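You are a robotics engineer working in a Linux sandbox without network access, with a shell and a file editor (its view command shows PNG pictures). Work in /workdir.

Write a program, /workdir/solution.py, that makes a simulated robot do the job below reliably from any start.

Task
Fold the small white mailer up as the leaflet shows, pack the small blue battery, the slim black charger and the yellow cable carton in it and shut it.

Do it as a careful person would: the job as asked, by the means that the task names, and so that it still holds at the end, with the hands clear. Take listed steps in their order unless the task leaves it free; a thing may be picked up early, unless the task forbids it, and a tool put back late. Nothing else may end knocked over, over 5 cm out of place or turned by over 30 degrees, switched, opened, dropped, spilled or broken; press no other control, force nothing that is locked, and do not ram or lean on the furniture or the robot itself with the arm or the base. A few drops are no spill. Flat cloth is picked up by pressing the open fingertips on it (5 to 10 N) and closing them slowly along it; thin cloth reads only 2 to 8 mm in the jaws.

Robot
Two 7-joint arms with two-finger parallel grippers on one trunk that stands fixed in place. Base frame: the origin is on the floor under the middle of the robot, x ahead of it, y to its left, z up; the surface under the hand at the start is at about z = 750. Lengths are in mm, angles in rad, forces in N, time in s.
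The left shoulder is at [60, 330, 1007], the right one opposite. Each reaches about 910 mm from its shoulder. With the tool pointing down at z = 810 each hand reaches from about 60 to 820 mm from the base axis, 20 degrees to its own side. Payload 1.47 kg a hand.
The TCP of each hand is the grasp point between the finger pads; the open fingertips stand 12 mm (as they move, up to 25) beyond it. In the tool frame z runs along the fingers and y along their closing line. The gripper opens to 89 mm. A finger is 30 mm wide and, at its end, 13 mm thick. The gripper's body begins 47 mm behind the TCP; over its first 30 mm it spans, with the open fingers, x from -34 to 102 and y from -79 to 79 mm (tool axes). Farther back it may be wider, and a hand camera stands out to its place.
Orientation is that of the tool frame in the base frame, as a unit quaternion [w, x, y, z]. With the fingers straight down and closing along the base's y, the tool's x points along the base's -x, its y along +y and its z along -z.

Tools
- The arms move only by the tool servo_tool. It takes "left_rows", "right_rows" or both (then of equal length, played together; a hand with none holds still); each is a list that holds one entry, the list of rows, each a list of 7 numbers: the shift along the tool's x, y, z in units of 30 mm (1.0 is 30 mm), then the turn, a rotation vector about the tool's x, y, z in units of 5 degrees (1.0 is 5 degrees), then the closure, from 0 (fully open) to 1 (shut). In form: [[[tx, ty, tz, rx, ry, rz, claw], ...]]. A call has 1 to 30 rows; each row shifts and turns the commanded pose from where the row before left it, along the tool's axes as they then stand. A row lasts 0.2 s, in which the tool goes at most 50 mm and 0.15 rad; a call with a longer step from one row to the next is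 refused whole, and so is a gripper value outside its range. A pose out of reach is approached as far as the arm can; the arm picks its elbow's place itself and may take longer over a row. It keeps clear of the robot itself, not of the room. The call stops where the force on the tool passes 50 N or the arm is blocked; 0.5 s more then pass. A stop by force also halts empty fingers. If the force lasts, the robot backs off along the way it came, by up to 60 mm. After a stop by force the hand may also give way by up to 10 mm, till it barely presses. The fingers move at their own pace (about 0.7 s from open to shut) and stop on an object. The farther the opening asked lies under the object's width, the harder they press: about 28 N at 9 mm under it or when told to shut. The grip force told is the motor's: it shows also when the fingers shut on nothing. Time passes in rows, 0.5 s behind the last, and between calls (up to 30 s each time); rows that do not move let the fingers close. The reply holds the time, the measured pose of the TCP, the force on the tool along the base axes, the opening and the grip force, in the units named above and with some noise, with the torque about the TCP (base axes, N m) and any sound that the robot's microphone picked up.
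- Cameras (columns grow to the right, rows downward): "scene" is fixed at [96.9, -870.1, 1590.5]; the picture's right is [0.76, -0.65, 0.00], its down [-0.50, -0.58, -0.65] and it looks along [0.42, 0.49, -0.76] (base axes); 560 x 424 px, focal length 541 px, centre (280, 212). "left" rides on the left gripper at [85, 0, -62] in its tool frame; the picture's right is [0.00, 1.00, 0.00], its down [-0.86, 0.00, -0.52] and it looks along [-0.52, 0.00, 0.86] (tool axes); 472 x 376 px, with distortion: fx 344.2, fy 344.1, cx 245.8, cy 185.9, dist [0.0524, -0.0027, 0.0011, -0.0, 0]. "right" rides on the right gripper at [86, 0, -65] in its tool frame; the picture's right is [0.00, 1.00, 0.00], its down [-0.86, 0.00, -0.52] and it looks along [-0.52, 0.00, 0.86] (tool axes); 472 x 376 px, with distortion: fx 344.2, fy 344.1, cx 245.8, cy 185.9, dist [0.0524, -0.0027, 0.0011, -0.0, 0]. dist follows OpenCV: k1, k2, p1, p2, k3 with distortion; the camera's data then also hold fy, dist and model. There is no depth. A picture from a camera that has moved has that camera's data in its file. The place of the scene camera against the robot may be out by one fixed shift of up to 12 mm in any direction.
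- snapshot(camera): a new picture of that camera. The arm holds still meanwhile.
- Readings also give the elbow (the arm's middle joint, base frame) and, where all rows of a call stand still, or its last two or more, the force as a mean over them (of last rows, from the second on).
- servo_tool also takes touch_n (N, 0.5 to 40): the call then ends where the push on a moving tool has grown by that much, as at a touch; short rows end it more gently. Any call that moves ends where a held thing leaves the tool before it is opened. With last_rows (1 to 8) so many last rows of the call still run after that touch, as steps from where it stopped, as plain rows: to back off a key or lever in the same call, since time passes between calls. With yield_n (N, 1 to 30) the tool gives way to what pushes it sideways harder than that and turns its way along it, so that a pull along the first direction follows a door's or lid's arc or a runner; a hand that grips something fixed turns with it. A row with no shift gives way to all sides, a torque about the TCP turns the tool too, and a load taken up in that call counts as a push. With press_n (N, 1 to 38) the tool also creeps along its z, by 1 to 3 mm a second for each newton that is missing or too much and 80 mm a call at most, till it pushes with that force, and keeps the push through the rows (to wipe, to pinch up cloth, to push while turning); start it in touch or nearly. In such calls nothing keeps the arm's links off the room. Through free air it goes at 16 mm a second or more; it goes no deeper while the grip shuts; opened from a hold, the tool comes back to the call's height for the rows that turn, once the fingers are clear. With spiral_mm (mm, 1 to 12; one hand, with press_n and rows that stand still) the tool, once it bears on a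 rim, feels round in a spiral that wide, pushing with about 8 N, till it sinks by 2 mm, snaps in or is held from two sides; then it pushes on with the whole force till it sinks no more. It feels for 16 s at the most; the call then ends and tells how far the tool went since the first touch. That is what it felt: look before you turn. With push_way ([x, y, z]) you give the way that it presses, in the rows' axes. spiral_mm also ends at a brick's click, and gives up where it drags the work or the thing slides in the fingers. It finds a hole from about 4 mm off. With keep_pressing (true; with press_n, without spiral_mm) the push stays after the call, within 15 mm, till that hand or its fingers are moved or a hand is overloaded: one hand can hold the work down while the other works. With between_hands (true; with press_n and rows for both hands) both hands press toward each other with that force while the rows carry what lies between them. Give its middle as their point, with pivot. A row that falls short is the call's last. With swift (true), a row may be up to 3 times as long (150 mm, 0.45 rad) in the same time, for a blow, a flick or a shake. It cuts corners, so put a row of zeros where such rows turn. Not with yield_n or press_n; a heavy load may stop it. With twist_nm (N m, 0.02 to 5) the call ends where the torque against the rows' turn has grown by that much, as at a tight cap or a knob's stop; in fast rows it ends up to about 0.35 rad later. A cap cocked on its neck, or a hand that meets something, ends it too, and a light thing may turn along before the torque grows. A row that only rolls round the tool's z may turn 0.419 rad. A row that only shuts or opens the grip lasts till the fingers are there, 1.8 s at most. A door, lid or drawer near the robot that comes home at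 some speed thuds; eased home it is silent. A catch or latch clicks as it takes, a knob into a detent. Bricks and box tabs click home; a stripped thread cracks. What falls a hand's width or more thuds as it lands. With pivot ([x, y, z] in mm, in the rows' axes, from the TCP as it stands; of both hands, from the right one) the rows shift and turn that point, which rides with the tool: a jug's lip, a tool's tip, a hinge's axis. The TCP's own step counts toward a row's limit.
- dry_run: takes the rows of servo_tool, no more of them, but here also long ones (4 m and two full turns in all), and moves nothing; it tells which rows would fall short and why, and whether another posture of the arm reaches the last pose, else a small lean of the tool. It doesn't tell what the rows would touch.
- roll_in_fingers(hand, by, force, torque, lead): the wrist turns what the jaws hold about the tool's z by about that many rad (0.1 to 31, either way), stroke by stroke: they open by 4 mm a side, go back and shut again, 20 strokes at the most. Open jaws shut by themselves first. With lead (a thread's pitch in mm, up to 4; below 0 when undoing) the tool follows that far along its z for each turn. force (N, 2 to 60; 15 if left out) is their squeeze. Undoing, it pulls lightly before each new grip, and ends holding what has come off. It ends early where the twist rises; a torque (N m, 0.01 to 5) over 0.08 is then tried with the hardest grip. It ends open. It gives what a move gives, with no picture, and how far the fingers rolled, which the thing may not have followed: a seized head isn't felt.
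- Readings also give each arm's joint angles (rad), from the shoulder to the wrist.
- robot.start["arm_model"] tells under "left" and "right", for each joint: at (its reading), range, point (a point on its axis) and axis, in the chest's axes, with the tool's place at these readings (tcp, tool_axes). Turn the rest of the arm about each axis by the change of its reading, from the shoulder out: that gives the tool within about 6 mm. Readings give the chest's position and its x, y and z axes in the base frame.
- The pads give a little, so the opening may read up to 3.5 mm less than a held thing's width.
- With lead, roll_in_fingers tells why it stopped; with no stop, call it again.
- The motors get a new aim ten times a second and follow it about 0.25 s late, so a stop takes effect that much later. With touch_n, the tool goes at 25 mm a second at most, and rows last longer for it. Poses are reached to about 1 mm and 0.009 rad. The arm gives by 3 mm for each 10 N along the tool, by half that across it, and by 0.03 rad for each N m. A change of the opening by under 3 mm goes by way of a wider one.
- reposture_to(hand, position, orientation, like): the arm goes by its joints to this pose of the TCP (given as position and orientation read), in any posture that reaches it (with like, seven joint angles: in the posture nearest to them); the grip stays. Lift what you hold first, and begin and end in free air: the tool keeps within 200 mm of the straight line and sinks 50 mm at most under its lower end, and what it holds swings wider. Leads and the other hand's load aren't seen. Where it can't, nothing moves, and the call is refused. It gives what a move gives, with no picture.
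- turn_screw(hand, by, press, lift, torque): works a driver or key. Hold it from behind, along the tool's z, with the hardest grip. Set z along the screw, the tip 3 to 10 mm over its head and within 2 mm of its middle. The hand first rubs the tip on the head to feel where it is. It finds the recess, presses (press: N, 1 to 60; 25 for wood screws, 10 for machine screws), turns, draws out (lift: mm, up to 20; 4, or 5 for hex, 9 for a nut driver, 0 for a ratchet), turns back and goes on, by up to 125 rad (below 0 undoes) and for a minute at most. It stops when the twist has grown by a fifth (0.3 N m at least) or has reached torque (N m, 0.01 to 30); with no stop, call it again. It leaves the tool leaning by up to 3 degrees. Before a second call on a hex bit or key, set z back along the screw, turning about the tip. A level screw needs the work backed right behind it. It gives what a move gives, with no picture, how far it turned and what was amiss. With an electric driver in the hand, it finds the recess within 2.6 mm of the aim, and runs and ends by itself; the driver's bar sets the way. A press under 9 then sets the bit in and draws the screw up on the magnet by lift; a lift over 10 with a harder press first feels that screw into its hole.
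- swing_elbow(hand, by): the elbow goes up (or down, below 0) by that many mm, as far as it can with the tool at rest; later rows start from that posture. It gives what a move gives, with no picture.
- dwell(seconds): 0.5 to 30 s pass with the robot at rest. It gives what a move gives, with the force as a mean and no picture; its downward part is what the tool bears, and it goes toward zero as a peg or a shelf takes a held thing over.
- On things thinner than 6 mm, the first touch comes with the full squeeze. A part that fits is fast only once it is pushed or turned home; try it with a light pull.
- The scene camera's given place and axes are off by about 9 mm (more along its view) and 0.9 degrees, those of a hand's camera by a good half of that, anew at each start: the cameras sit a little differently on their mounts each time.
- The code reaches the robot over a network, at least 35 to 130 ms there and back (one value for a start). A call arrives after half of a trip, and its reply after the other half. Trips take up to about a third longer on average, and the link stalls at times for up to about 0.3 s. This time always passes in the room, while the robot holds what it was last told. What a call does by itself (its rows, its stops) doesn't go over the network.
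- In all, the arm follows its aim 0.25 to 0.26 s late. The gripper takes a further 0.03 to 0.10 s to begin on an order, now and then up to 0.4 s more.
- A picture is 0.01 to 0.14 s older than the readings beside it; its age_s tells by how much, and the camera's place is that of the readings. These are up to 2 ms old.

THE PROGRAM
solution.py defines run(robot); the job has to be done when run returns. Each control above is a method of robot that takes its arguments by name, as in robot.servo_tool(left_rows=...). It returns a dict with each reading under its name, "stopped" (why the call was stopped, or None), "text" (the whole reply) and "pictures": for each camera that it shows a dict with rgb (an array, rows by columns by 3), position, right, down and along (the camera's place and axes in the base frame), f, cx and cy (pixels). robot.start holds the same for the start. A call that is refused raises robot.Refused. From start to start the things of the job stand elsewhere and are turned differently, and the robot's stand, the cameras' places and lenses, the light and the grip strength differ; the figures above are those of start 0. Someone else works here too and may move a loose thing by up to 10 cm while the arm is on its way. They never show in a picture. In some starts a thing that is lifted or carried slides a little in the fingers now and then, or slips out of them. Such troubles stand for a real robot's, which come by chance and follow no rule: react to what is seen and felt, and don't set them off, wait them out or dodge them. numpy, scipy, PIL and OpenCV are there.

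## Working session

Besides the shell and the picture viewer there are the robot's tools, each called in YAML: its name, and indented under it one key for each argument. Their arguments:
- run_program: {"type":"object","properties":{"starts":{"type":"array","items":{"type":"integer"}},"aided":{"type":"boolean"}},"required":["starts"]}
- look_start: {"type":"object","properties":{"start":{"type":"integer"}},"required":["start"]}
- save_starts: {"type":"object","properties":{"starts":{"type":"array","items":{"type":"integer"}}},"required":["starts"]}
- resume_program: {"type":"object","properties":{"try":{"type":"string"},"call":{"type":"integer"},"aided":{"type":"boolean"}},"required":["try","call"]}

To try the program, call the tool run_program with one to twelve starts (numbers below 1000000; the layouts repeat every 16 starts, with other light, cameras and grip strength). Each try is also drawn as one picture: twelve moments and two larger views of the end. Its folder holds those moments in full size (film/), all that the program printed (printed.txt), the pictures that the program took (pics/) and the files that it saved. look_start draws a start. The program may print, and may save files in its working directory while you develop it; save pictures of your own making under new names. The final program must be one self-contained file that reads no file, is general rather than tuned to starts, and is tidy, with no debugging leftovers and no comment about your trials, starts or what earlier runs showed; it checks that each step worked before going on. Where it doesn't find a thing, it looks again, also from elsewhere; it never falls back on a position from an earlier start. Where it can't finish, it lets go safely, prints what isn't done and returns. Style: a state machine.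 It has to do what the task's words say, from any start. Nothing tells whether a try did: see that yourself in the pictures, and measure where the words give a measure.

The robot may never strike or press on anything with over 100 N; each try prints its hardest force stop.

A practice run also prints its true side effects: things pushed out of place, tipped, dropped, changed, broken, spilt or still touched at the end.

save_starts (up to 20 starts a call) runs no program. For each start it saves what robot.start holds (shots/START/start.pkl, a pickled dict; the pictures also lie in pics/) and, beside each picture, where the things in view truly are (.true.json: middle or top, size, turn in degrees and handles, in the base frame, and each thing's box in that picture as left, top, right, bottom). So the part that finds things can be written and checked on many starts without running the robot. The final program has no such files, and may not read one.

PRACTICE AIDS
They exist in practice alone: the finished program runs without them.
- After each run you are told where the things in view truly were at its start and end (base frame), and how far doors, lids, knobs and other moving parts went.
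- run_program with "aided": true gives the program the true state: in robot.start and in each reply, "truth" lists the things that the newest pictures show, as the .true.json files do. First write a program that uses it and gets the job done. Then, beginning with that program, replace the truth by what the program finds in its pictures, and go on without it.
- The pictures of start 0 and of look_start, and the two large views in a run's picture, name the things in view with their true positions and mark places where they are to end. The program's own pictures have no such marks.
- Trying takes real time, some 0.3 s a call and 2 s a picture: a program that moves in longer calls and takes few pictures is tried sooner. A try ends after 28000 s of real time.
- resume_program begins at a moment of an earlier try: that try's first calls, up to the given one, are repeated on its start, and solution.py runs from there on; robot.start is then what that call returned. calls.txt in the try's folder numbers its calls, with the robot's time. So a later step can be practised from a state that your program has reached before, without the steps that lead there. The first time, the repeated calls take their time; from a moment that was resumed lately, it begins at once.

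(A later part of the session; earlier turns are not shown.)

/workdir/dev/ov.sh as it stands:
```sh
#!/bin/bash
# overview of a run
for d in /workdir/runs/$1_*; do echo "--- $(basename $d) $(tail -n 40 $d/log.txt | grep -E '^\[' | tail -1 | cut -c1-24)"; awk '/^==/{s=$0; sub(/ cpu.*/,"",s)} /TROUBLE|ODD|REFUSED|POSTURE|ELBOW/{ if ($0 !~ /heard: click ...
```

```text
truly, at the end (base frame, mm): small white mailer left wall top middle [452.0, 95.0, 815.0], turned to 88.5 degrees (shut 90.0, open 0.0); small white mailer left outer wall middle [452.0, 99.0, 783.0], turned to 89.5 degrees (shut 90.0, open 0.0); small white mailer left lid wing middle [455.0, 87.0, 789.0], turned to 89.7 degrees (shut 90.0, open 0.0); small white mailer left front ear middle [419.0, 96.0, 784.0], turned to 89.4 degrees (shut 90.0, open 0.0); small white mailer right wall top middle [449.0, -75.0, 814.0], turned to 91.6 degrees (shut 90.0, open 0.0); small white mailer lid middle [453.0, 10.0, 812.0], turned to 93.1 degrees (shut 90.0, open 0.0); small white mailer right outer wall middle [449.0, -78.0, 783.0], turned to 89.5 degrees (shut 90.0, open 0.0); small white mailer right lid wing middle [453.0, -67.0, 789.0], turned to 90.1 degrees (shut 90.0, open 0.0); small white mailer right front ear middle [417.0, -75.0, 784.0], turned to 89.4 degrees (shut 90.0, open 0.0); small white mailer right inner wall middle [450.0, -71.0, 784.0], turned to 87.8 degrees (shut 90.0, open 0.0); small white mailer back wall middle [502.0, 10.0, 783.0], turned to 89.5 degrees (shut 90.0, open 0.0); small white mailer tuck flap middle [402.0, 11.0, 782.0], turned to 86.2 degrees (shut 90.0, open 0.0); small white mailer front wall middle [396.0, 11.0, 783.0], turned to 84.1 degrees (shut 90.0, open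 0.0)
truly, parts that move: small white mailer right inner wall turns from 90 (shut) to 0 (open) degrees: -0 at the start, -0.1 to 109 on the way, 87.8 at the end; small white mailer right wall top turns from 90 (shut) to 0 (open) degrees: -0 at the start, -1.1 to 96.4 on the way, 91.6 at the end; small white mailer right lid wing turns from 90 (shut) to 0 (open) degrees: 0 at the start, 0 to 172 on the way, 90.1 at the end; small white mailer tuck flap turns from 90 (shut) to 0 (open) degrees: -0 at the start, -1.2 to 112.9 on the way, 86.2 at the end; small white mailer right outer wall turns from 90 (shut) to 0 (open) degrees: -0 at the start, -0 to 90.5 on the way, 89.5 at the end; small white mailer right front ear turns from 90 (shut) to 0 (open) degrees: -0 at the start, -26.6 to 172 on the way, 89.4 at the end; small white mailer lid turns from 90 (shut) to 0 (open) degrees: -0 at the start, -5.1 to 93.2 on the way, 93.1 at the end; small white mailer right back ear turns from 90 (shut) to 0 (open) degrees: 0 at the start, -51.1 to 172 on the way, 89.4 at the end
Trouble in "fold the right ears": the mailer is not where it was
The mailer is folded, packed and shut.

start 146: the program ran to its end; ended at 688 s after 354 calls; force stops 0; side effects: none; picture: runs/080_start146/film.png
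truly, at the start (base frame, mm): small white mailer middle [385.0, 43.0, 751.0], turned -105.0 degrees; small blue battery middle [581.0, 199.0, 759.0], turned 66.0 degrees; small white mailer inside top [389.0, 42.0, 753.0], turned -105.0 degrees; slim black charger middle [581.0, -183.0, 758.0], turned 5.0 degrees; yellow cable carton middle [589.0, -277.0, 758.0], turned 8.0 degrees; small white mailer left outer wall middle [415.0, 159.0, 751.0], turned to -0.0 degrees (shut 90.0, open 0.0); small white mailer left back ear middle [491.0, 126.0, 751.0], turned to 0.0 degrees (shut 90.0, open 0.0); small white mailer left wall top middle [424.0, 192.0, 751.0], turned to -0.0 degrees (shut 90.0, open 0.0); small white mailer left inner wall middle [433.0, 225.0, 751.0], turned to -0.0 degrees (shut 90.0, open 0.0); small white mailer back wall middle [466.0, 22.0, 751.0], turned to -0.0 degrees (shut 90.0, open 0.0); small white mailer left front ear middle [333.0, 167.0, 751.0], turned to -0.0 degrees (shut 90.0, open 0.0); small white mailer left lid wing middle [569.0, 98.0, 751.0], turned to 0.0 degrees (shut 90.0, open 0.0); small white mailer front wall middle [305.0, 64.0, 751.0], turned to 0.0 degrees (shut 90.0, open 0.0); small white mailer lid middle [544.0, 1.0, 751.0], turned to -0.0 degrees (shut 90.0, open 0.0); small white mailer right back ear middle [437.0, -82.0, 751.0], turned to 0.0 degrees (shut 90.0, open 0.0); small white mailer right inner wall middle [337.0, -140.0, 751.0], turned to -0.0 degrees (shut 90.0, open 0.0)
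truly, at the end (base frame, mm): small white mailer left wall top middle [380.0, 106.0, 815.0], turned to 85.3 degrees (shut 90.0, open 0.0); small white mailer left outer wall middle [381.0, 109.0, 783.0], turned to 89.6 degrees (shut 90.0, open 0.0); small white mailer left lid wing middle [384.0, 98.0, 789.0], turned to 90.0 degrees (shut 90.0, open 0.0); small white mailer left inner wall middle [380.0, 102.0, 784.0], turned to 94.1 degrees (shut 90.0, open 0.0); small white mailer left front ear middle [349.0, 106.0, 784.0], turned to 89.4 degrees (shut 90.0, open 0.0); small white mailer right wall top middle [379.0, -64.0, 814.0], turned to 92.6 degrees (shut 90.0, open 0.0); small white mailer lid middle [382.0, 21.0, 812.0], turned to 93.5 degrees (shut 90.0, open 0.0); small white mailer right outer wall middle [379.0, -68.0, 783.0], turned to 89.5 degrees (shut 90.0, open 0.0); small white mailer right lid wing middle [383.0, -56.0, 789.0], turned to 90.2 degrees (shut 90.0, open 0.0); small white mailer right inner wall middle [379.0, -61.0, 784.0], turned to 86.8 degrees (shut 90.0, open 0.0); small white mailer right front ear middle [347.0, -64.0, 784.0], turned to 89.4 degrees (shut 90.0, open 0.0); small white mailer back wall middle [432.0, 20.0, 783.0], turned to 89.1 degrees (shut 90.0, open 0.0); small white mailer tuck flap middle [332.0, 21.0, 782.0], turned to 85.7 degrees (shut 90.0, open 0.0); small white mailer front wall middle [325.0, 21.0, 783.0], turned to 84.4 degrees (shut 90.0, open 0.0); red switch of the socket block middle [430.0, 455.0, 778.0], turned to -12.0 degrees (shut -12.0, open 12.0); mailer leaflet middle [591.0, -554.0, 883.0], turned -93.0 degrees
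truly, parts that move: small white mailer left outer wall turns from 90 (shut) to 0 (open) degrees: -0 at the start, -0 to 90.8 on the way, 89.6 at the end; small white mailer left back ear turns from 90 (shut) to 0 (open) degrees: 0 at the start, -35.2 to 172 on the way, 89.4 at the end; small white mailer left wall top turns from 90 (shut) to 0 (open) degrees: -0 at the start, -0 to 90.3 on the way, 85.3 at the end; small white mailer left inner wall turns from 90 (shut) to 0 (open) degrees: -0 at the start, -0 to 108.9 on the way, 94.1 at the end; small white mailer back wall turns from 90 (shut) to 0 (open) degrees: -0 at the start, -0 to 151.2 on the way, 89.1 at the end; small white mailer left front ear turns from 90 (shut) to 0 (open) degrees: -0 at the start, -32.3 to 172 on the way, 89.4 at the end; small white mailer left lid wing turns from 90 (shut) to 0 (open) degrees: 0 at the start, 0 to 172 on the way, 90 at the end; small white mailer front wall turns from 90 (shut) to 0 (open) degrees: 0 at the start, 0 to 148.5 on the way, 84.4 at the end
The mailer is folded, packed and shut.

start 147: the program ran to its end; ended at 718 s after 346 calls; force stops 0; side effects: none; picture: runs/080_start147/film.png
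truly, at the start (base frame, mm): small white mailer middle [473.0, -58.0, 751.0], turned -69.0 degrees; small blue battery middle [569.0, 198.0, 759.0], turned -42.0 degrees; small white mailer inside top [477.0, -56.0, 753.0], turned -69.0 degrees; slim black charger middle [677.0, -167.0, 758.0], turned -6.0 degrees; yellow cable carton middle [684.0, -325.0, 758.0], turned -42.0 degrees; small white mailer left inner wall middle [404.0, 118.0, 751.0], turned to -0.0 degrees (shut 90.0, open 0.0); small white mailer left wall top middle [417.0, 86.0, 751.0], turned to -0.0 degrees (shut 90.0, open 0.0); small white mailer left outer wall middle [429.0, 54.0, 751.0], turned to -0.0 degrees (shut 90.0, open 0.0); small white mailer left back ear middle [510.0, 72.0, 751.0], turned to 0.0 degrees (shut 90.0, open 0.0); small white mailer left front ear middle [358.0, 13.0, 751.0], turned to -0.0 degrees (shut 90.0, open 0.0); small white mailer left lid wing middle [590.0, 95.0, 751.0], turned to 0.0 degrees (shut 90.0, open 0.0); small white mailer back wall middle [551.0, -27.0, 751.0], turned to -0.0 degrees (shut 90.0, open 0.0); small white mailer front wall middle [396.0, -88.0, 751.0], turned to 0.0 degrees (shut 90.0, open 0.0); small white mailer lid middle [626.0, 2.0, 751.0], turned to -0.0 degrees (shut 90.0, open 0.0); small white mailer right front ear middle [436.0, -188.0, 751.0], turned to -0.0 degrees (shut 90.0, open 0.0); small white mailer tuck flap middle [699.0, 30.0, 751.0], turned to -0.0 degrees (shut 90.0, open 0.0)
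truly, at the end (base frame, mm): small white mailer left wall top middle [374.0, 46.0, 814.0], turned to 91.8 degrees (shut 90.0, open 0.0); small white mailer left outer wall middle [374.0, 49.0, 783.0], turned to 89.6 degrees (shut 90.0, open 0.0); small white mailer left lid wing middle [376.0, 37.0, 789.0], turned to 90.7 degrees (shut 90.0, open 0.0); small white mailer left inner wall middle [374.0, 42.0, 784.0], turned to 87.6 degrees (shut 90.0, open 0.0); small white mailer left front ear middle [342.0, 46.0, 784.0], turned to 89.4 degrees (shut 90.0, open 0.0); small white mailer right wall top middle [372.0, -125.0, 814.0], turned to 92.4 degrees (shut 90.0, open 0.0); small white mailer lid middle [374.0, -40.0, 812.0], turned to 91.9 degrees (shut 90.0, open 0.0); small white mailer right outer wall middle [372.0, -128.0, 783.0], turned to 89.6 degrees (shut 90.0, open 0.0); small white mailer right lid wing middle [374.0, -116.0, 789.0], turned to 90.7 degrees (shut 90.0, open 0.0); small white mailer right front ear middle [340.0, -124.0, 784.0], turned to 89.4 degrees (shut 90.0, open 0.0); small white mailer right inner wall middle [372.0, -121.0, 784.0], turned to 87.0 degrees (shut 90.0, open 0.0); small white mailer back wall middle [424.0, -40.0, 783.0], turned to 90.8 degrees (shut 90.0, open 0.0); small white mailer tuck flap middle [324.0, -39.0, 782.0], turned to 87.6 degrees (shut 90.0, open 0.0); small white mailer front wall middle [318.0, -39.0, 783.0], turned to 84.5 degrees (shut 90.0, open 0.0); mailer leaflet middle [601.0, -613.0, 883.0], turned -95.0 degrees
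truly, parts that move: small white mailer left inner wall turns from 90 (shut) to 0 (open) degrees: -0 at the start, -0.3 to 100.7 on the way, 87.6 at the end; small white mailer left wall top turns from 90 (shut) to 0 (open) degrees: -0 at the start, -0.3 to 97.3 on the way, 91.8 at the end; small white mailer left outer wall turns from 90 (shut) to 0 (open) degrees: -0 at the start, -0 to 90.6 on the way, 89.6 at the end; small white mailer left back ear turns from 90 (shut) to 0 (open) degrees: 0 at the start, -43.6 to 172 on the way, 89.5 at the end; small white mailer left front ear turns from 90 (shut) to 0 (open) degrees: -0 at the start, -30.8 to 172 on the way, 89.4 at the end; small white mailer left lid wing turns from 90 (shut) to 0 (open) degrees: 0 at the start, 0 to 172 on the way, 90.7 at the end; small white mailer back wall turns from 90 (shut) to 0 (open) degrees: -0 at the start, -0 to 153.4 on the way, 90.8 at the end; small white mailer front wall turns from 90 (shut) to 0 (open) degrees: 0 at the start, 0 to 148.3 on the way, 84.5 at the end
The mailer is folded, packed and shut.

start 148: the program ran to its end; ended at 716 s after 352 calls; force stops 0; side effects: none; picture: runs/080_start148/film.png
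truly, at the start (base frame, mm): small white mailer middle [515.0, 186.0, 751.0], turned 159.0 degrees; small blue battery middle [636.0, 347.0, 759.0], turned -174.0 degrees; small white mailer inside top [513.0, 182.0, 753.0], turned 159.0 degrees; slim black charger middle [627.0, -95.0, 758.0], turned -134.0 degrees; yellow cable carton middle [627.0, -180.0, 758.0], turned -80.0 degrees; small white mailer tuck flap middle [427.0, -40.0, 751.0], turned to -0.0 degrees (shut 90.0, open 0.0); small white mailer lid middle [455.0, 33.0, 751.0], turned to -0.0 degrees (shut 90.0, open 0.0); small white mailer left lid wing middle [549.0, -3.0, 751.0], turned to 0.0 degrees (shut 90.0, open 0.0); small white mailer right wall top middle [370.0, 242.0, 751.0], turned to -0.0 degrees (shut 90.0, open 0.0); small white mailer right outer wall middle [403.0, 229.0, 751.0], turned to -0.0 degrees (shut 90.0, open 0.0); small white mailer right inner wall middle [339.0, 254.0, 751.0], turned to -0.0 degrees (shut 90.0, open 0.0); small white mailer right front ear middle [444.0, 301.0, 751.0], turned to -0.0 degrees (shut 90.0, open 0.0); small white mailer right lid wing middle [362.0, 69.0, 751.0], turned to 0.0 degrees (shut 90.0, open 0.0); small white mailer right back ear middle [385.0, 149.0, 751.0], turned to 0.0 degrees (shut 90.0, open 0.0); small white mailer back wall middle [485.0, 108.0, 751.0], turned to -0.0 degrees (shut 90.0, open 0.0); small white mailer left back ear middle [586.0, 71.0, 751.0], turned to 0.0 degrees (shut 90.0, open 0.0)
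truly, at the end (base frame, mm): small white mailer left wall top middle [373.0, 179.0, 815.0], turned to 89.8 degrees (shut 90.0, open 0.0); small white mailer left outer wall middle [373.0, 182.0, 783.0], turned to 89.5 degrees (shut 90.0, open 0.0); small white mailer left lid wing middle [376.0, 170.0, 789.0], turned to 90.3 degrees (shut 90.0, open 0.0); small white mailer left inner wall middle [373.0, 175.0, 784.0], turned to 89.5 degrees (shut 90.0, open 0.0); small white mailer left front ear middle [341.0, 180.0, 784.0], turned to 89.4 degrees (shut 90.0, open 0.0); small white mailer right wall top middle [367.0, 9.0, 814.0], turned to 93.2 degrees (shut 90.0, open 0.0); small white mailer lid middle [372.0, 94.0, 812.0], turned to 93.0 degrees (shut 90.0, open 0.0); small white mailer right outer wall middle [367.0, 5.0, 783.0], turned to 89.6 degrees (shut 90.0, open 0.0); small white mailer right lid wing middle [371.0, 17.0, 789.0], turned to 90.8 degrees (shut 90.0, open 0.0); small white mailer right inner wall middle [367.0, 12.0, 783.0], turned to 86.1 degrees (shut 90.0, open 0.0); small white mailer right front ear middle [335.0, 10.0, 784.0], turned to 89.5 degrees (shut 90.0, open 0.0); small white mailer back wall middle [422.0, 92.0, 783.0], turned to 89.6 degrees (shut 90.0, open 0.0); small white mailer tuck flap middle [322.0, 95.0, 782.0], turned to 86.3 degrees (shut 90.0, open 0.0); small white mailer front wall middle [316.0, 95.0, 783.0], turned to 84.5 degrees (shut 90.0, open 0.0); mailer leaflet middle [588.0, -470.0, 883.0], turned -91.0 degrees
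truly, parts that move: small white mailer tuck flap turns from 90 (shut) to 0 (open) degrees: -0 at the start, -0.6 to 112.3 on the way, 86.3 at the end; small white mailer lid turns from 90 (shut) to 0 (open) degrees: -0 at the start, -6 to 93.5 on the way, 93 at the end; small white mailer left lid wing turns from 90 (shut) to 0 (open) degrees: 0 at the start, 0 to 172 on the way, 90.3 at the end; small white mailer right wall top turns from 90 (shut) to 0 (open) degrees: -0 at the start, -1 to 96.7 on the way, 93.2 at the end; small white mailer right outer wall turns from 90 (shut) to 0 (open) degrees: -0 at the start, -0 to 90.7 on the way, 89.6 at the end; small white mailer right inner wall turns from 90 (shut) to 0 (open) degrees: -0 at the start, -0.1 to 101.5 on the way, 86.1 at the end; small white mailer right front ear turns from 90 (shut) to 0 (open) degrees: -0 at the start, -33.2 to 172 on the way, 89.5 at the end; small white mailer right lid wing turns from 90 (shut) to 0 (open) degrees: 0 at the start, 0 to 172 on the way, 90.8 at the end
The mailer is folded, packed and shut.

start 149: the program ran to its end; ended at 701 s after 345 calls; force stops 0; side effects: none; picture: runs/080_start149/film.png
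truly, at the start (base frame, mm): small white mailer middle [436.0, 34.0, 751.0], turned -84.0 degrees; small blue battery middle [587.0, 328.0, 759.0], turned -5.0 degrees; small white mailer inside top [440.0, 34.0, 753.0], turned -84.0 degrees; slim black charger middle [631.0, -311.0, 758.0], turned -91.0 degrees; yellow cable carton middle [707.0, -158.0, 758.0], turned -111.0 degrees; small white mailer left inner wall middle [417.0, 221.0, 751.0], turned to -0.0 degrees (shut 90.0, open 0.0); small white mailer left wall top middle [420.0, 188.0, 751.0], turned to -0.0 degrees (shut 90.0, open 0.0); small white mailer left back ear middle [506.0, 149.0, 751.0], turned to 0.0 degrees (shut 90.0, open 0.0); small white mailer left outer wall middle [424.0, 153.0, 751.0], turned to -0.0 degrees (shut 90.0, open 0.0); small white mailer left lid wing middle [589.0, 150.0, 751.0], turned to 0.0 degrees (shut 90.0, open 0.0); small white mailer left front ear middle [344.0, 132.0, 751.0], turned to -0.0 degrees (shut 90.0, open 0.0); small white mailer back wall middle [519.0, 42.0, 751.0], turned to -0.0 degrees (shut 90.0, open 0.0); small white mailer right inner wall middle [456.0, -154.0, 751.0], turned to -0.0 degrees (shut 90.0, open 0.0); small white mailer lid middle [600.0, 51.0, 751.0], turned to -0.0 degrees (shut 90.0, open 0.0); mailer leaflet middle [648.0, -570.0, 883.0], turned -91.0 degrees; small white mailer right wall top middle [453.0, -120.0, 751.0], turned to -0.0 degrees (shut 90.0, open 0.0)
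truly, at the end (base frame, mm): small white mailer left wall top middle [387.0, 99.0, 815.0], turned to 88.3 degrees (shut 90.0, open 0.0); small white mailer left outer wall middle [387.0, 102.0, 783.0], turned to 89.5 degrees (shut 90.0, open 0.0); small white mailer left lid wing middle [390.0, 91.0, 789.0], turned to 89.7 degrees (shut 90.0, open 0.0); small white mailer left inner wall middle [387.0, 95.0, 784.0], turned to 91.0 degrees (shut 90.0, open 0.0); small white mailer left front ear middle [355.0, 99.0, 784.0], turned to 89.4 degrees (shut 90.0, open 0.0); small white mailer right wall top middle [385.0, -72.0, 814.0], turned to 93.0 degrees (shut 90.0, open 0.0); small white mailer lid middle [388.0, 14.0, 812.0], turned to 93.1 degrees (shut 90.0, open 0.0); small white mailer right outer wall middle [385.0, -75.0, 783.0], turned to 89.6 degrees (shut 90.0, open 0.0); small white mailer right lid wing middle [388.0, -63.0, 789.0], turned to 89.9 degrees (shut 90.0, open 0.0); small white mailer right front ear middle [353.0, -71.0, 784.0], turned to 89.4 degrees (shut 90.0, open 0.0); small white mailer right inner wall middle [385.0, -68.0, 783.0], turned to 86.4 degrees (shut 90.0, open 0.0); small white mailer back wall middle [438.0, 13.0, 783.0], turned to 89.6 degrees (shut 90.0, open 0.0); small white mailer tuck flap middle [338.0, 14.0, 782.0], turned to 86.2 degrees (shut 90.0, open 0.0); small white mailer front wall middle [332.0, 14.0, 783.0], turned to 84.6 degrees (shut 90.0, open 0.0)
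truly, parts that move: small white mailer left inner wall turns from 90 (shut) to 0 (open) degrees: -0 at the start, -0 to 107.6 on the way, 91 at the end; small white mailer left wall top turns from 90 (shut) to 0 (open) degrees: -0 at the start, -0 to 96.6 on the way, 88.3 at the end; small white mailer left back ear turns from 90 (shut) to 0 (open) degrees: 0 at the start, -41.9 to 172 on the way, 89.4 at the end; small white mailer left outer wall turns from 90 (shut) to 0 (open) degrees: -0 at the start, -0 to 90.7 on the way, 89.5 at the end; small white mailer left lid wing turns from 90 (shut) to 0 (open) degrees: 0 at the start, 0 to 172 on the way, 89.7 at the end; small white mailer left front ear turns from 90 (shut) to 0 (open) degrees: -0 at the start, -34.1 to 172 on the way, 89.4 at the end; small white mailer back wall turns from 90 (shut) to 0 (open) degrees: -0 at the start, -0 to 153 on the way, 89.6 at the end; small white mailer right inner wall turns from 90 (shut) to 0 (open) degrees: -0 at the start, -0.2 to 108.9 on the way, 86.4 at the end
The mailer is folded, packed and shut.

start 150: the program ran to its end; ended at 800 s after 371 calls; force stops 0; side effects: none; picture: runs/080_start150/film.png
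truly, at the start (base frame, mm): small white mailer middle [571.0, 96.0, 751.0], turned -50.0 degrees; small blue battery middle [681.0, 348.0, 759.0], turned 177.0 degrees; small white mailer inside top [574.0, 98.0, 753.0], turned -50.0 degrees; slim black charger middle [795.0, -64.0, 758.0], turned -29.0 degrees; yellow cable carton middle [789.0, -208.0, 758.0], turned -32.0 degrees; small white mailer left inner wall middle [449.0, 240.0, 751.0], turned to -0.0 degrees (shut 90.0, open 0.0); small white mailer left wall top middle [471.0, 214.0, 751.0], turned to -0.0 degrees (shut 90.0, open 0.0); small white mailer left outer wall middle [493.0, 187.0, 751.0], turned to -0.0 degrees (shut 90.0, open 0.0); small white mailer left front ear middle [439.0, 125.0, 751.0], turned to -0.0 degrees (shut 90.0, open 0.0); small white mailer left back ear middle [564.0, 230.0, 751.0], turned to 0.0 degrees (shut 90.0, open 0.0); small white mailer front wall middle [508.0, 42.0, 751.0], turned to 0.0 degrees (shut 90.0, open 0.0); small white mailer left lid wing middle [632.0, 278.0, 751.0], turned to 0.0 degrees (shut 90.0, open 0.0); red switch of the socket block middle [530.0, 455.0, 778.0], turned to -12.0 degrees (shut -12.0, open 12.0); small white mailer back wall middle [635.0, 149.0, 751.0], turned to -0.0 degrees (shut 90.0, open 0.0); small white mailer right front ear middle [578.0, -39.0, 751.0], turned to -0.0 degrees (shut 90.0, open 0.0); small white mailer lid middle [697.0, 202.0, 751.0], turned to -0.0 degrees (shut 90.0, open 0.0)
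truly, at the end (base frame, mm): small white mailer left wall top middle [446.0, 159.0, 814.0], turned to 92.7 degrees (shut 90.0, open 0.0); small white mailer left outer wall middle [446.0, 163.0, 783.0], turned to 89.6 degrees (shut 90.0, open 0.0); small white mailer left lid wing middle [447.0, 151.0, 789.0], turned to 90.1 degrees (shut 90.0, open 0.0); small white mailer left inner wall middle [446.0, 156.0, 784.0], turned to 86.7 degrees (shut 90.0, open 0.0); small white mailer left front ear middle [414.0, 161.0, 784.0], turned to 89.4 degrees (shut 90.0, open 0.0); small white mailer right wall top middle [437.0, -11.0, 814.0], turned to 92.7 degrees (shut 90.0, open 0.0); small white mailer lid middle [442.0, 74.0, 812.0], turned to 91.6 degrees (shut 90.0, open 0.0); small white mailer right outer wall middle [436.0, -14.0, 783.0], turned to 89.6 degrees (shut 90.0, open 0.0); small white mailer right lid wing middle [439.0, -2.0, 789.0], turned to 91.6 degrees (shut 90.0, open 0.0); small white mailer right inner wall middle [437.0, -7.0, 784.0], turned to 86.7 degrees (shut 90.0, open 0.0); small white mailer right front ear middle [405.0, -9.0, 784.0], turned to 89.4 degrees (shut 90.0, open 0.0); small white mailer back wall middle [492.0, 72.0, 783.0], turned to 91.0 degrees (shut 90.0, open 0.0); small white mailer tuck flap middle [392.0, 77.0, 782.0], turned to 87.9 degrees (shut 90.0, open 0.0); small white mailer front wall middle [387.0, 77.0, 783.0], turned to 84.4 degrees (shut 90.0, open 0.0); red switch of the socket block middle [530.0, 455.0, 778.0], turned to -12.0 degrees (shut -12.0, open 12.0)
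truly, parts that move: small white mailer left inner wall turns from 90 (shut) to 0 (open) degrees: -0 at the start, -0 to 102.7 on the way, 86.7 at the end; small white mailer left wall top turns from 90 (shut) to 0 (open) degrees: -0 at the start, -0 to 95.6 on the way, 92.7 at the end; small white mailer left outer wall turns from 90 (shut) to 0 (open) degrees: -0 at the start, -0 to 90.8 on the way, 89.6 at the end; small white mailer left front ear turns from 90 (shut) to 0 (open) degrees: -0 at the start, -28.6 to 172 on the way, 89.4 at the end; small white mailer left back ear turns from 90 (shut) to 0 (open) degrees: 0 at the start, -40.9 to 172 on the way, 89.5 at the end; small white mailer front wall turns from 90 (shut) to 0 (open) degrees: 0 at the start, 0 to 147.6 on the way, 84.4 at the end; small white mailer left lid wing turns from 90 (shut) to 0 (open) degrees: 0 at the start, 0 to 172 on the way, 90.1 at the end; red switch of the socket block turns from -12 (shut) to 12 (open) degrees: -12 at the start, -12 to -12 on the way, -12 at the end
Trouble in "fold the right side": the side wall was not in the fingers
The mailer is folded, packed and shut.

start 151: the program ran to its end; ended at 706 s after 358 calls; force stops 0; side effects: none; picture: runs/080_start151/film.png
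truly, at the start (base frame, mm): small white mailer middle [342.0, 128.0, 751.0], turned -119.0 degrees; small blue battery middle [525.0, 342.0, 759.0], turned 60.0 degrees; small white mailer inside top [346.0, 126.0, 753.0], turned -119.0 degrees; slim black charger middle [621.0, -92.0, 758.0], turned 51.0 degrees; yellow cable carton middle [520.0, -169.0, 758.0], turned -167.0 degrees; small white mailer right lid wing middle [437.0, -39.0, 751.0], turned to 0.0 degrees (shut 90.0, open 0.0); small white mailer right back ear middle [361.0, -5.0, 751.0], turned to 0.0 degrees (shut 90.0, open 0.0); small white mailer lid middle [486.0, 49.0, 751.0], turned to -0.0 degrees (shut 90.0, open 0.0); small white mailer tuck flap middle [554.0, 11.0, 751.0], turned to -0.0 degrees (shut 90.0, open 0.0); small white mailer left outer wall middle [400.0, 233.0, 751.0], turned to -0.0 degrees (shut 90.0, open 0.0); small white mailer left wall top middle [417.0, 264.0, 751.0], turned to -0.0 degrees (shut 90.0, open 0.0); small white mailer back wall middle [415.0, 88.0, 751.0], turned to -0.0 degrees (shut 90.0, open 0.0); small white mailer left inner wall middle [434.0, 294.0, 751.0], turned to -0.0 degrees (shut 90.0, open 0.0); small white mailer left front ear middle [323.0, 262.0, 751.0], turned to -0.0 degrees (shut 90.0, open 0.0); small white mailer left back ear middle [466.0, 183.0, 751.0], turned to 0.0 degrees (shut 90.0, open 0.0); small white mailer right outer wall middle [284.0, 23.0, 751.0], turned to -0.0 degrees (shut 90.0, open 0.0)
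truly, at the end (base frame, mm): small white mailer left wall top middle [385.0, 173.0, 815.0], turned to 88.7 degrees (shut 90.0, open 0.0); small white mailer left outer wall middle [385.0, 177.0, 783.0], turned to 89.5 degrees (shut 90.0, open 0.0); small white mailer left lid wing middle [387.0, 165.0, 789.0], turned to 90.3 degrees (shut 90.0, open 0.0); small white mailer left front ear middle [353.0, 174.0, 784.0], turned to 89.4 degrees (shut 90.0, open 0.0); small white mailer right wall top middle [382.0, 3.0, 814.0], turned to 93.2 degrees (shut 90.0, open 0.0); small white mailer lid middle [385.0, 88.0, 812.0], turned to 92.6 degrees (shut 90.0, open 0.0); small white mailer right outer wall middle [382.0, 0.0, 783.0], turned to 89.6 degrees (shut 90.0, open 0.0); small white mailer right lid wing middle [385.0, 11.0, 789.0], turned to 90.4 degrees (shut 90.0, open 0.0); small white mailer right inner wall middle [382.0, 7.0, 783.0], turned to 86.1 degrees (shut 90.0, open 0.0); small white mailer right front ear middle [350.0, 4.0, 784.0], turned to 89.5 degrees (shut 90.0, open 0.0); small white mailer back wall middle [435.0, 87.0, 783.0], turned to 90.0 degrees (shut 90.0, open 0.0); small white mailer tuck flap middle [335.0, 89.0, 782.0], turned to 86.7 degrees (shut 90.0, open 0.0); small white mailer front wall middle [329.0, 89.0, 783.0], turned to 84.5 degrees (shut 90.0, open 0.0); mailer leaflet middle [541.0, -461.0, 883.0], turned -89.0 degrees
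truly, parts that move: small white mailer right lid wing turns from 90 (shut) to 0 (open) degrees: 0 at the start, 0 to 172 on the way, 90.4 at the end; small white mailer right back ear turns from 90 (shut) to 0 (open) degrees: 0 at the start, -52.4 to 172 on the way, 89.4 at the end; small white mailer lid turns from 90 (shut) to 0 (open) degrees: -0 at the start, -7.7 to 92.9 on the way, 92.6 at the end; small white mailer tuck flap turns from 90 (shut) to 0 (open) degrees: -0 at the start, -0.9 to 115 on the way, 86.7 at the end; small white mailer left outer wall turns from 90 (shut) to 0 (open) degrees: -0 at the start, -0 to 90.5 on the way, 89.5 at the end; small white mailer left wall top turns from 90 (shut) to 0 (open) degrees: -0 at the start, -0 to 97.2 on the way, 88.7 at the end; small white mailer back wall turns from 90 (shut) to 0 (open) degrees: -0 at the start, -0 to 156.1 on the way, 90 at the end; small white mailer left inner wall turns from 90 (shut) to 0 (open) degrees: -0 at the start, -0 to 100.8 on the way, 90.6 at the end
Trouble in "pack the charger": the slim black charger is not in the fingers
The mailer is folded, packed and shut.

start 152: the program ran to its end; ended at 693 s after 347 calls; force stops 0; side effects: none; picture: runs/080_start152/film.png
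truly, at the start (base frame, mm): small white mailer middle [484.0, 35.0, 751.0], turned -89.0 degrees; small blue battery middle [651.0, 280.0, 759.0], turned -34.0 degrees; small white mailer inside top [488.0, 35.0, 753.0], turned -89.0 degrees; slim black charger middle [575.0, -246.0, 758.0], turned 107.0 degrees; yellow cable carton middle [587.0, -321.0, 758.0], turned -111.0 degrees; small white mailer right inner wall middle [486.0, -154.0, 751.0], turned to 0.0 degrees (shut 90.0, open 0.0); small white mailer right wall top middle [485.0, -120.0, 751.0], turned to -0.0 degrees (shut 90.0, open 0.0); small white mailer right back ear middle [566.0, -72.0, 751.0], turned to 0.0 degrees (shut 90.0, open 0.0); small white mailer right outer wall middle [485.0, -85.0, 751.0], turned to -0.0 degrees (shut 90.0, open 0.0); small white mailer right lid wing middle [649.0, -63.0, 751.0], turned to 0.0 degrees (shut 90.0, open 0.0); small white mailer left front ear middle [401.0, 141.0, 751.0], turned to -0.0 degrees (shut 90.0, open 0.0); small white mailer right front ear middle [403.0, -74.0, 751.0], turned to -0.0 degrees (shut 90.0, open 0.0); small white mailer front wall middle [401.0, 34.0, 751.0], turned to 0.0 degrees (shut 90.0, open 0.0); small white mailer left outer wall middle [482.0, 155.0, 751.0], turned to -0.0 degrees (shut 90.0, open 0.0); small white mailer left wall top middle [482.0, 190.0, 751.0], turned to -0.0 degrees (shut 90.0, open 0.0); small white mailer left inner wall middle [481.0, 224.0, 751.0], turned to 0.0 degrees (shut 90.0, open 0.0)
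truly, at the end (base frame, mm): small white mailer left wall top middle [391.0, 110.0, 815.0], turned to 89.1 degrees (shut 90.0, open 0.0); small white mailer left outer wall middle [391.0, 113.0, 783.0], turned to 89.6 degrees (shut 90.0, open 0.0); small white mailer left lid wing middle [393.0, 101.0, 789.0], turned to 89.9 degrees (shut 90.0, open 0.0); small white mailer left inner wall middle [391.0, 106.0, 784.0], turned to 90.3 degrees (shut 90.0, open 0.0); small white mailer left front ear middle [359.0, 110.0, 784.0], turned to 89.4 degrees (shut 90.0, open 0.0); small white mailer right wall top middle [389.0, -61.0, 814.0], turned to 91.6 degrees (shut 90.0, open 0.0); small white mailer lid middle [391.0, 24.0, 812.0], turned to 91.9 degrees (shut 90.0, open 0.0); small white mailer right outer wall middle [389.0, -64.0, 783.0], turned to 89.6 degrees (shut 90.0, open 0.0); small white mailer right lid wing middle [391.0, -53.0, 789.0], turned to 90.0 degrees (shut 90.0, open 0.0); small white mailer right inner wall middle [389.0, -57.0, 784.0], turned to 87.7 degrees (shut 90.0, open 0.0); small white mailer right front ear middle [357.0, -60.0, 784.0], turned to 89.6 degrees (shut 90.0, open 0.0); small white mailer back wall middle [441.0, 24.0, 783.0], turned to 90.7 degrees (shut 90.0, open 0.0); small white mailer tuck flap middle [341.0, 25.0, 782.0], turned to 87.5 degrees (shut 90.0, open 0.0); small white mailer front wall middle [335.0, 25.0, 783.0], turned to 84.0 degrees (shut 90.0, open 0.0)
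truly, parts that move: small white mailer right inner wall turns from 90 (shut) to 0 (open) degrees: 0 at the start, -0.3 to 107.6 on the way, 87.7 at the end; small white mailer right wall top turns from 90 (shut) to 0 (open) degrees: -0 at the start, -1 to 95.6 on the way, 91.6 at the end; small white mailer right back ear turns from 90 (shut) to 0 (open) degrees: 0 at the start, -43.1 to 172 on the way, 89.4 at the end; small white mailer right outer wall turns from 90 (shut) to 0 (open) degrees: -0 at the start, -0 to 90.8 on the way, 89.6 at the end; small white mailer right lid wing turns from 90 (shut) to 0 (open) degrees: 0 at the start, 0 to 172 on the way, 90 at the end; small white mailer left front ear turns from 90 (shut) to 0 (open) degrees: -0 at the start, -33.3 to 172 on the way, 89.4 at the end; small white mailer right front ear turns from 90 (shut) to 0 (open) degrees: -0 at the start, -33.3 to 172 on the way, 89.6 at the end; small white mailer front wall turns from 90 (shut) to 0 (open) degrees: 0 at the start, 0 to 148.9 on the way, 84 at the end
Trouble in "pack the battery": the fingers met the top of the small blue battery
The mailer is folded, packed and shut.

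start 153: the program ran to its end; ended at 727 s after 343 calls; force stops 0; side effects: none; picture: runs/080_start153/film.png
truly, at the start (base frame, mm): small white mailer middle [613.0, 115.0, 751.0], turned 3.0 degrees; small blue battery middle [635.0, 436.0, 759.0], turned 129.0 degrees; small white mailer inside top [613.0, 119.0, 753.0], turned 3.0 degrees; slim black charger middle [742.0, -61.0, 758.0], turned -30.0 degrees; yellow cable carton middle [733.0, -169.0, 758.0], turned 28.0 degrees; small white mailer left back ear middle [501.0, 190.0, 751.0], turned to 0.0 degrees (shut 90.0, open 0.0); small white mailer left lid wing middle [504.0, 273.0, 751.0], turned to 0.0 degrees (shut 90.0, open 0.0); small white mailer left inner wall middle [425.0, 104.0, 751.0], turned to -0.0 degrees (shut 90.0, open 0.0); small white mailer left front ear middle [511.0, 28.0, 751.0], turned to -0.0 degrees (shut 90.0, open 0.0); small white mailer left wall top middle [459.0, 106.0, 751.0], turned to -0.0 degrees (shut 90.0, open 0.0); small white mailer left outer wall middle [494.0, 108.0, 751.0], turned to -0.0 degrees (shut 90.0, open 0.0); small white mailer front wall middle [618.0, 33.0, 751.0], turned to 0.0 degrees (shut 90.0, open 0.0); small white mailer lid middle [603.0, 280.0, 751.0], turned to -0.0 degrees (shut 90.0, open 0.0); small white mailer back wall middle [608.0, 198.0, 751.0], turned to -0.0 degrees (shut 90.0, open 0.0); small white mailer tuck flap middle [599.0, 357.0, 751.0], turned to -0.0 degrees (shut 90.0, open 0.0); small white mailer right front ear middle [726.0, 40.0, 751.0], turned to -0.0 degrees (shut 90.0, open 0.0)
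truly, at the end (base frame, mm): small white mailer left wall top middle [450.0, 175.0, 815.0], turned to 89.0 degrees (shut 90.0, open 0.0); small white mailer left outer wall middle [450.0, 178.0, 783.0], turned to 89.5 degrees (shut 90.0, open 0.0); small white mailer left lid wing middle [455.0, 167.0, 789.0], turned to 90.2 degrees (shut 90.0, open 0.0); small white mailer left inner wall middle [450.0, 171.0, 784.0], turned to 90.4 degrees (shut 90.0, open 0.0); small white mailer left front ear middle [418.0, 175.0, 784.0], turned to 89.4 degrees (shut 90.0, open 0.0); small white mailer right wall top middle [450.0, 5.0, 814.0], turned to 93.5 degrees (shut 90.0, open 0.0); small white mailer lid middle [454.0, 90.0, 812.0], turned to 94.9 degrees (shut 90.0, open 0.0); small white mailer right outer wall middle [450.0, 1.0, 783.0], turned to 89.5 degrees (shut 90.0, open 0.0); small white mailer right lid wing middle [455.0, 13.0, 789.0], turned to 90.8 degrees (shut 90.0, open 0.0); small white mailer right inner wall middle [450.0, 8.0, 783.0], turned to 85.9 degrees (shut 90.0, open 0.0); small white mailer right front ear middle [418.0, 5.0, 784.0], turned to 89.4 degrees (shut 90.0, open 0.0); small white mailer right back ear middle [480.0, 5.0, 782.0], turned to 89.4 degrees (shut 90.0, open 0.0); small white mailer back wall middle [503.0, 90.0, 783.0], turned to 87.6 degrees (shut 90.0, open 0.0); small white mailer tuck flap middle [403.0, 90.0, 782.0], turned to 84.1 degrees (shut 90.0, open 0.0); small white mailer front wall middle [396.0, 90.0, 783.0], turned to 84.7 degrees (shut 90.0, open 0.0); mailer leaflet middle [689.0, -444.0, 883.0], turned -88.0 degrees
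truly, parts that move: small white mailer left back ear turns from 90 (shut) to 0 (open) degrees: 0 at the start, -37.5 to 172 on the way, 89.4 at the end; small white mailer left lid wing turns from 90 (shut) to 0 (open) degrees: 0 at the start, 0 to 172 on the way, 90.2 at the end; small white mailer left inner wall turns from 90 (shut) to 0 (open) degrees: -0 at the start, -0 to 101.3 on the way, 90.4 at the end; small white mailer left front ear turns from 90 (shut) to 0 (open) degrees: -0 at the start, -31.6 to 172 on the way, 89.4 at the end; small white mailer left wall top turns from 90 (shut) to 0 (open) degrees: -0 at the start, -0 to 95.9 on the way, 89 at the end; small white mailer left outer wall turns from 90 (shut) to 0 (open) degrees: -0 at the start, -0 to 90.7 on the way, 89.5 at the end; small white mailer front wall turns from 90 (shut) to 0 (open) degrees: 0 at the start, 0 to 148.4 on the way, 84.7 at the end; small white mailer lid turns from 90 (shut) to 0 (open) degrees: -0 at the start, -6.9 to 95 on the way, 94.9 at the end
The mailer is folded, packed and shut.

start 154: the program ran to its end; ended at 735 s after 345 calls; force stops 0; side effects: none; picture: runs/080_start154/film.png
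truly, at the start (base frame, mm): small white mailer middle [409.0, 86.0, 751.0], turned -121.0 degrees; small blue battery middle [665.0, 170.0, 759.0], turned -147.0 degrees; small white mailer inside top [412.0, 84.0, 753.0], turned -121.0 degrees; slim black charger middle [704.0, -88.0, 758.0], turned -147.0 degrees; yellow cable carton middle [539.0, -253.0, 758.0], turned 126.0 degrees; small white mailer left wall top middle [489.0, 218.0, 751.0], turned to -0.0 degrees (shut 90.0, open 0.0); small white mailer left inner wall middle [507.0, 247.0, 751.0], turned to -0.0 degrees (shut 90.0, open 0.0); small white mailer left outer wall middle [471.0, 189.0, 751.0], turned to -0.0 degrees (shut 90.0, open 0.0); small white mailer left front ear middle [395.0, 220.0, 751.0], turned to -0.0 degrees (shut 90.0, open 0.0); small white mailer left back ear middle [534.0, 136.0, 751.0], turned to 0.0 degrees (shut 90.0, open 0.0); small white mailer front wall middle [338.0, 129.0, 751.0], turned to 0.0 degrees (shut 90.0, open 0.0); small white mailer left lid wing middle [601.0, 86.0, 751.0], turned to 0.0 degrees (shut 90.0, open 0.0); small white mailer back wall middle [480.0, 43.0, 751.0], turned to -0.0 degrees (shut 90.0, open 0.0); small white mailer right lid wing middle [498.0, -85.0, 751.0], turned to 0.0 degrees (shut 90.0, open 0.0); small white mailer right back ear middle [423.0, -48.0, 751.0], turned to 0.0 degrees (shut 90.0, open 0.0); small white mailer right inner wall middle [311.0, -76.0, 751.0], turned to -0.0 degrees (shut 90.0, open 0.0)
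truly, at the end (base frame, mm): small white mailer left wall top middle [373.0, 153.0, 814.0], turned to 92.2 degrees (shut 90.0, open 0.0); small white mailer left outer wall middle [373.0, 156.0, 783.0], turned to 89.6 degrees (shut 90.0, open 0.0); small white mailer left lid wing middle [376.0, 145.0, 789.0], turned to 90.6 degrees (shut 90.0, open 0.0); small white mailer left inner wall middle [373.0, 149.0, 784.0], turned to 87.1 degrees (shut 90.0, open 0.0); small white mailer left front ear middle [342.0, 153.0, 784.0], turned to 89.4 degrees (shut 90.0, open 0.0); small white mailer right wall top middle [371.0, -17.0, 814.0], turned to 93.5 degrees (shut 90.0, open 0.0); small white mailer lid middle [373.0, 68.0, 812.0], turned to 92.5 degrees (shut 90.0, open 0.0); small white mailer right outer wall middle [371.0, -21.0, 783.0], turned to 89.6 degrees (shut 90.0, open 0.0); small white mailer right lid wing middle [373.0, -9.0, 789.0], turned to 91.2 degrees (shut 90.0, open 0.0); small white mailer right inner wall middle [371.0, -14.0, 783.0], turned to 85.8 degrees (shut 90.0, open 0.0); small white mailer right front ear middle [339.0, -17.0, 784.0], turned to 89.4 degrees (shut 90.0, open 0.0); small white mailer back wall middle [423.0, 67.0, 783.0], turned to 90.1 degrees (shut 90.0, open 0.0); small white mailer tuck flap middle [324.0, 69.0, 782.0], turned to 86.9 degrees (shut 90.0, open 0.0); small white mailer front wall middle [318.0, 69.0, 783.0], turned to 84.6 degrees (shut 90.0, open 0.0); mailer leaflet middle [586.0, -538.0, 883.0], turned -93.0 degrees
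truly, parts that move: small white mailer left wall top turns from 90 (shut) to 0 (open) degrees: -0 at the start, -0 to 94.3 on the way, 92.2 at the end; small white mailer left inner wall turns from 90 (shut) to 0 (open) degrees: -0 at the start, -0 to 107 on the way, 87.1 at the end; small white mailer left outer wall turns from 90 (shut) to 0 (open) degrees: -0 at the start, -0 to 91.1 on the way, 89.6 at the end; small white mailer left front ear turns from 90 (shut) to 0 (open) degrees: -0 at the start, -0 to 172 on the way, 89.4 at the end; small white mailer left back ear turns from 90 (shut) to 0 (open) degrees: 0 at the start, -42.9 to 172 on the way, 89.4 at the end; small white mailer front wall turns from 90 (shut) to 0 (open) degrees: 0 at the start, 0 to 133.9 on the way, 84.6 at the end; small white mailer left lid wing turns from 90 (shut) to 0 (open) degrees: 0 at the start, 0 to 172 on the way, 90.6 at the end; small white mailer back wall turns from 90 (shut) to 0 (open) degrees: -0 at the start, -0 to 153.3 on the way, 90.1 at the end
The mailer is folded, packed and shut.
```

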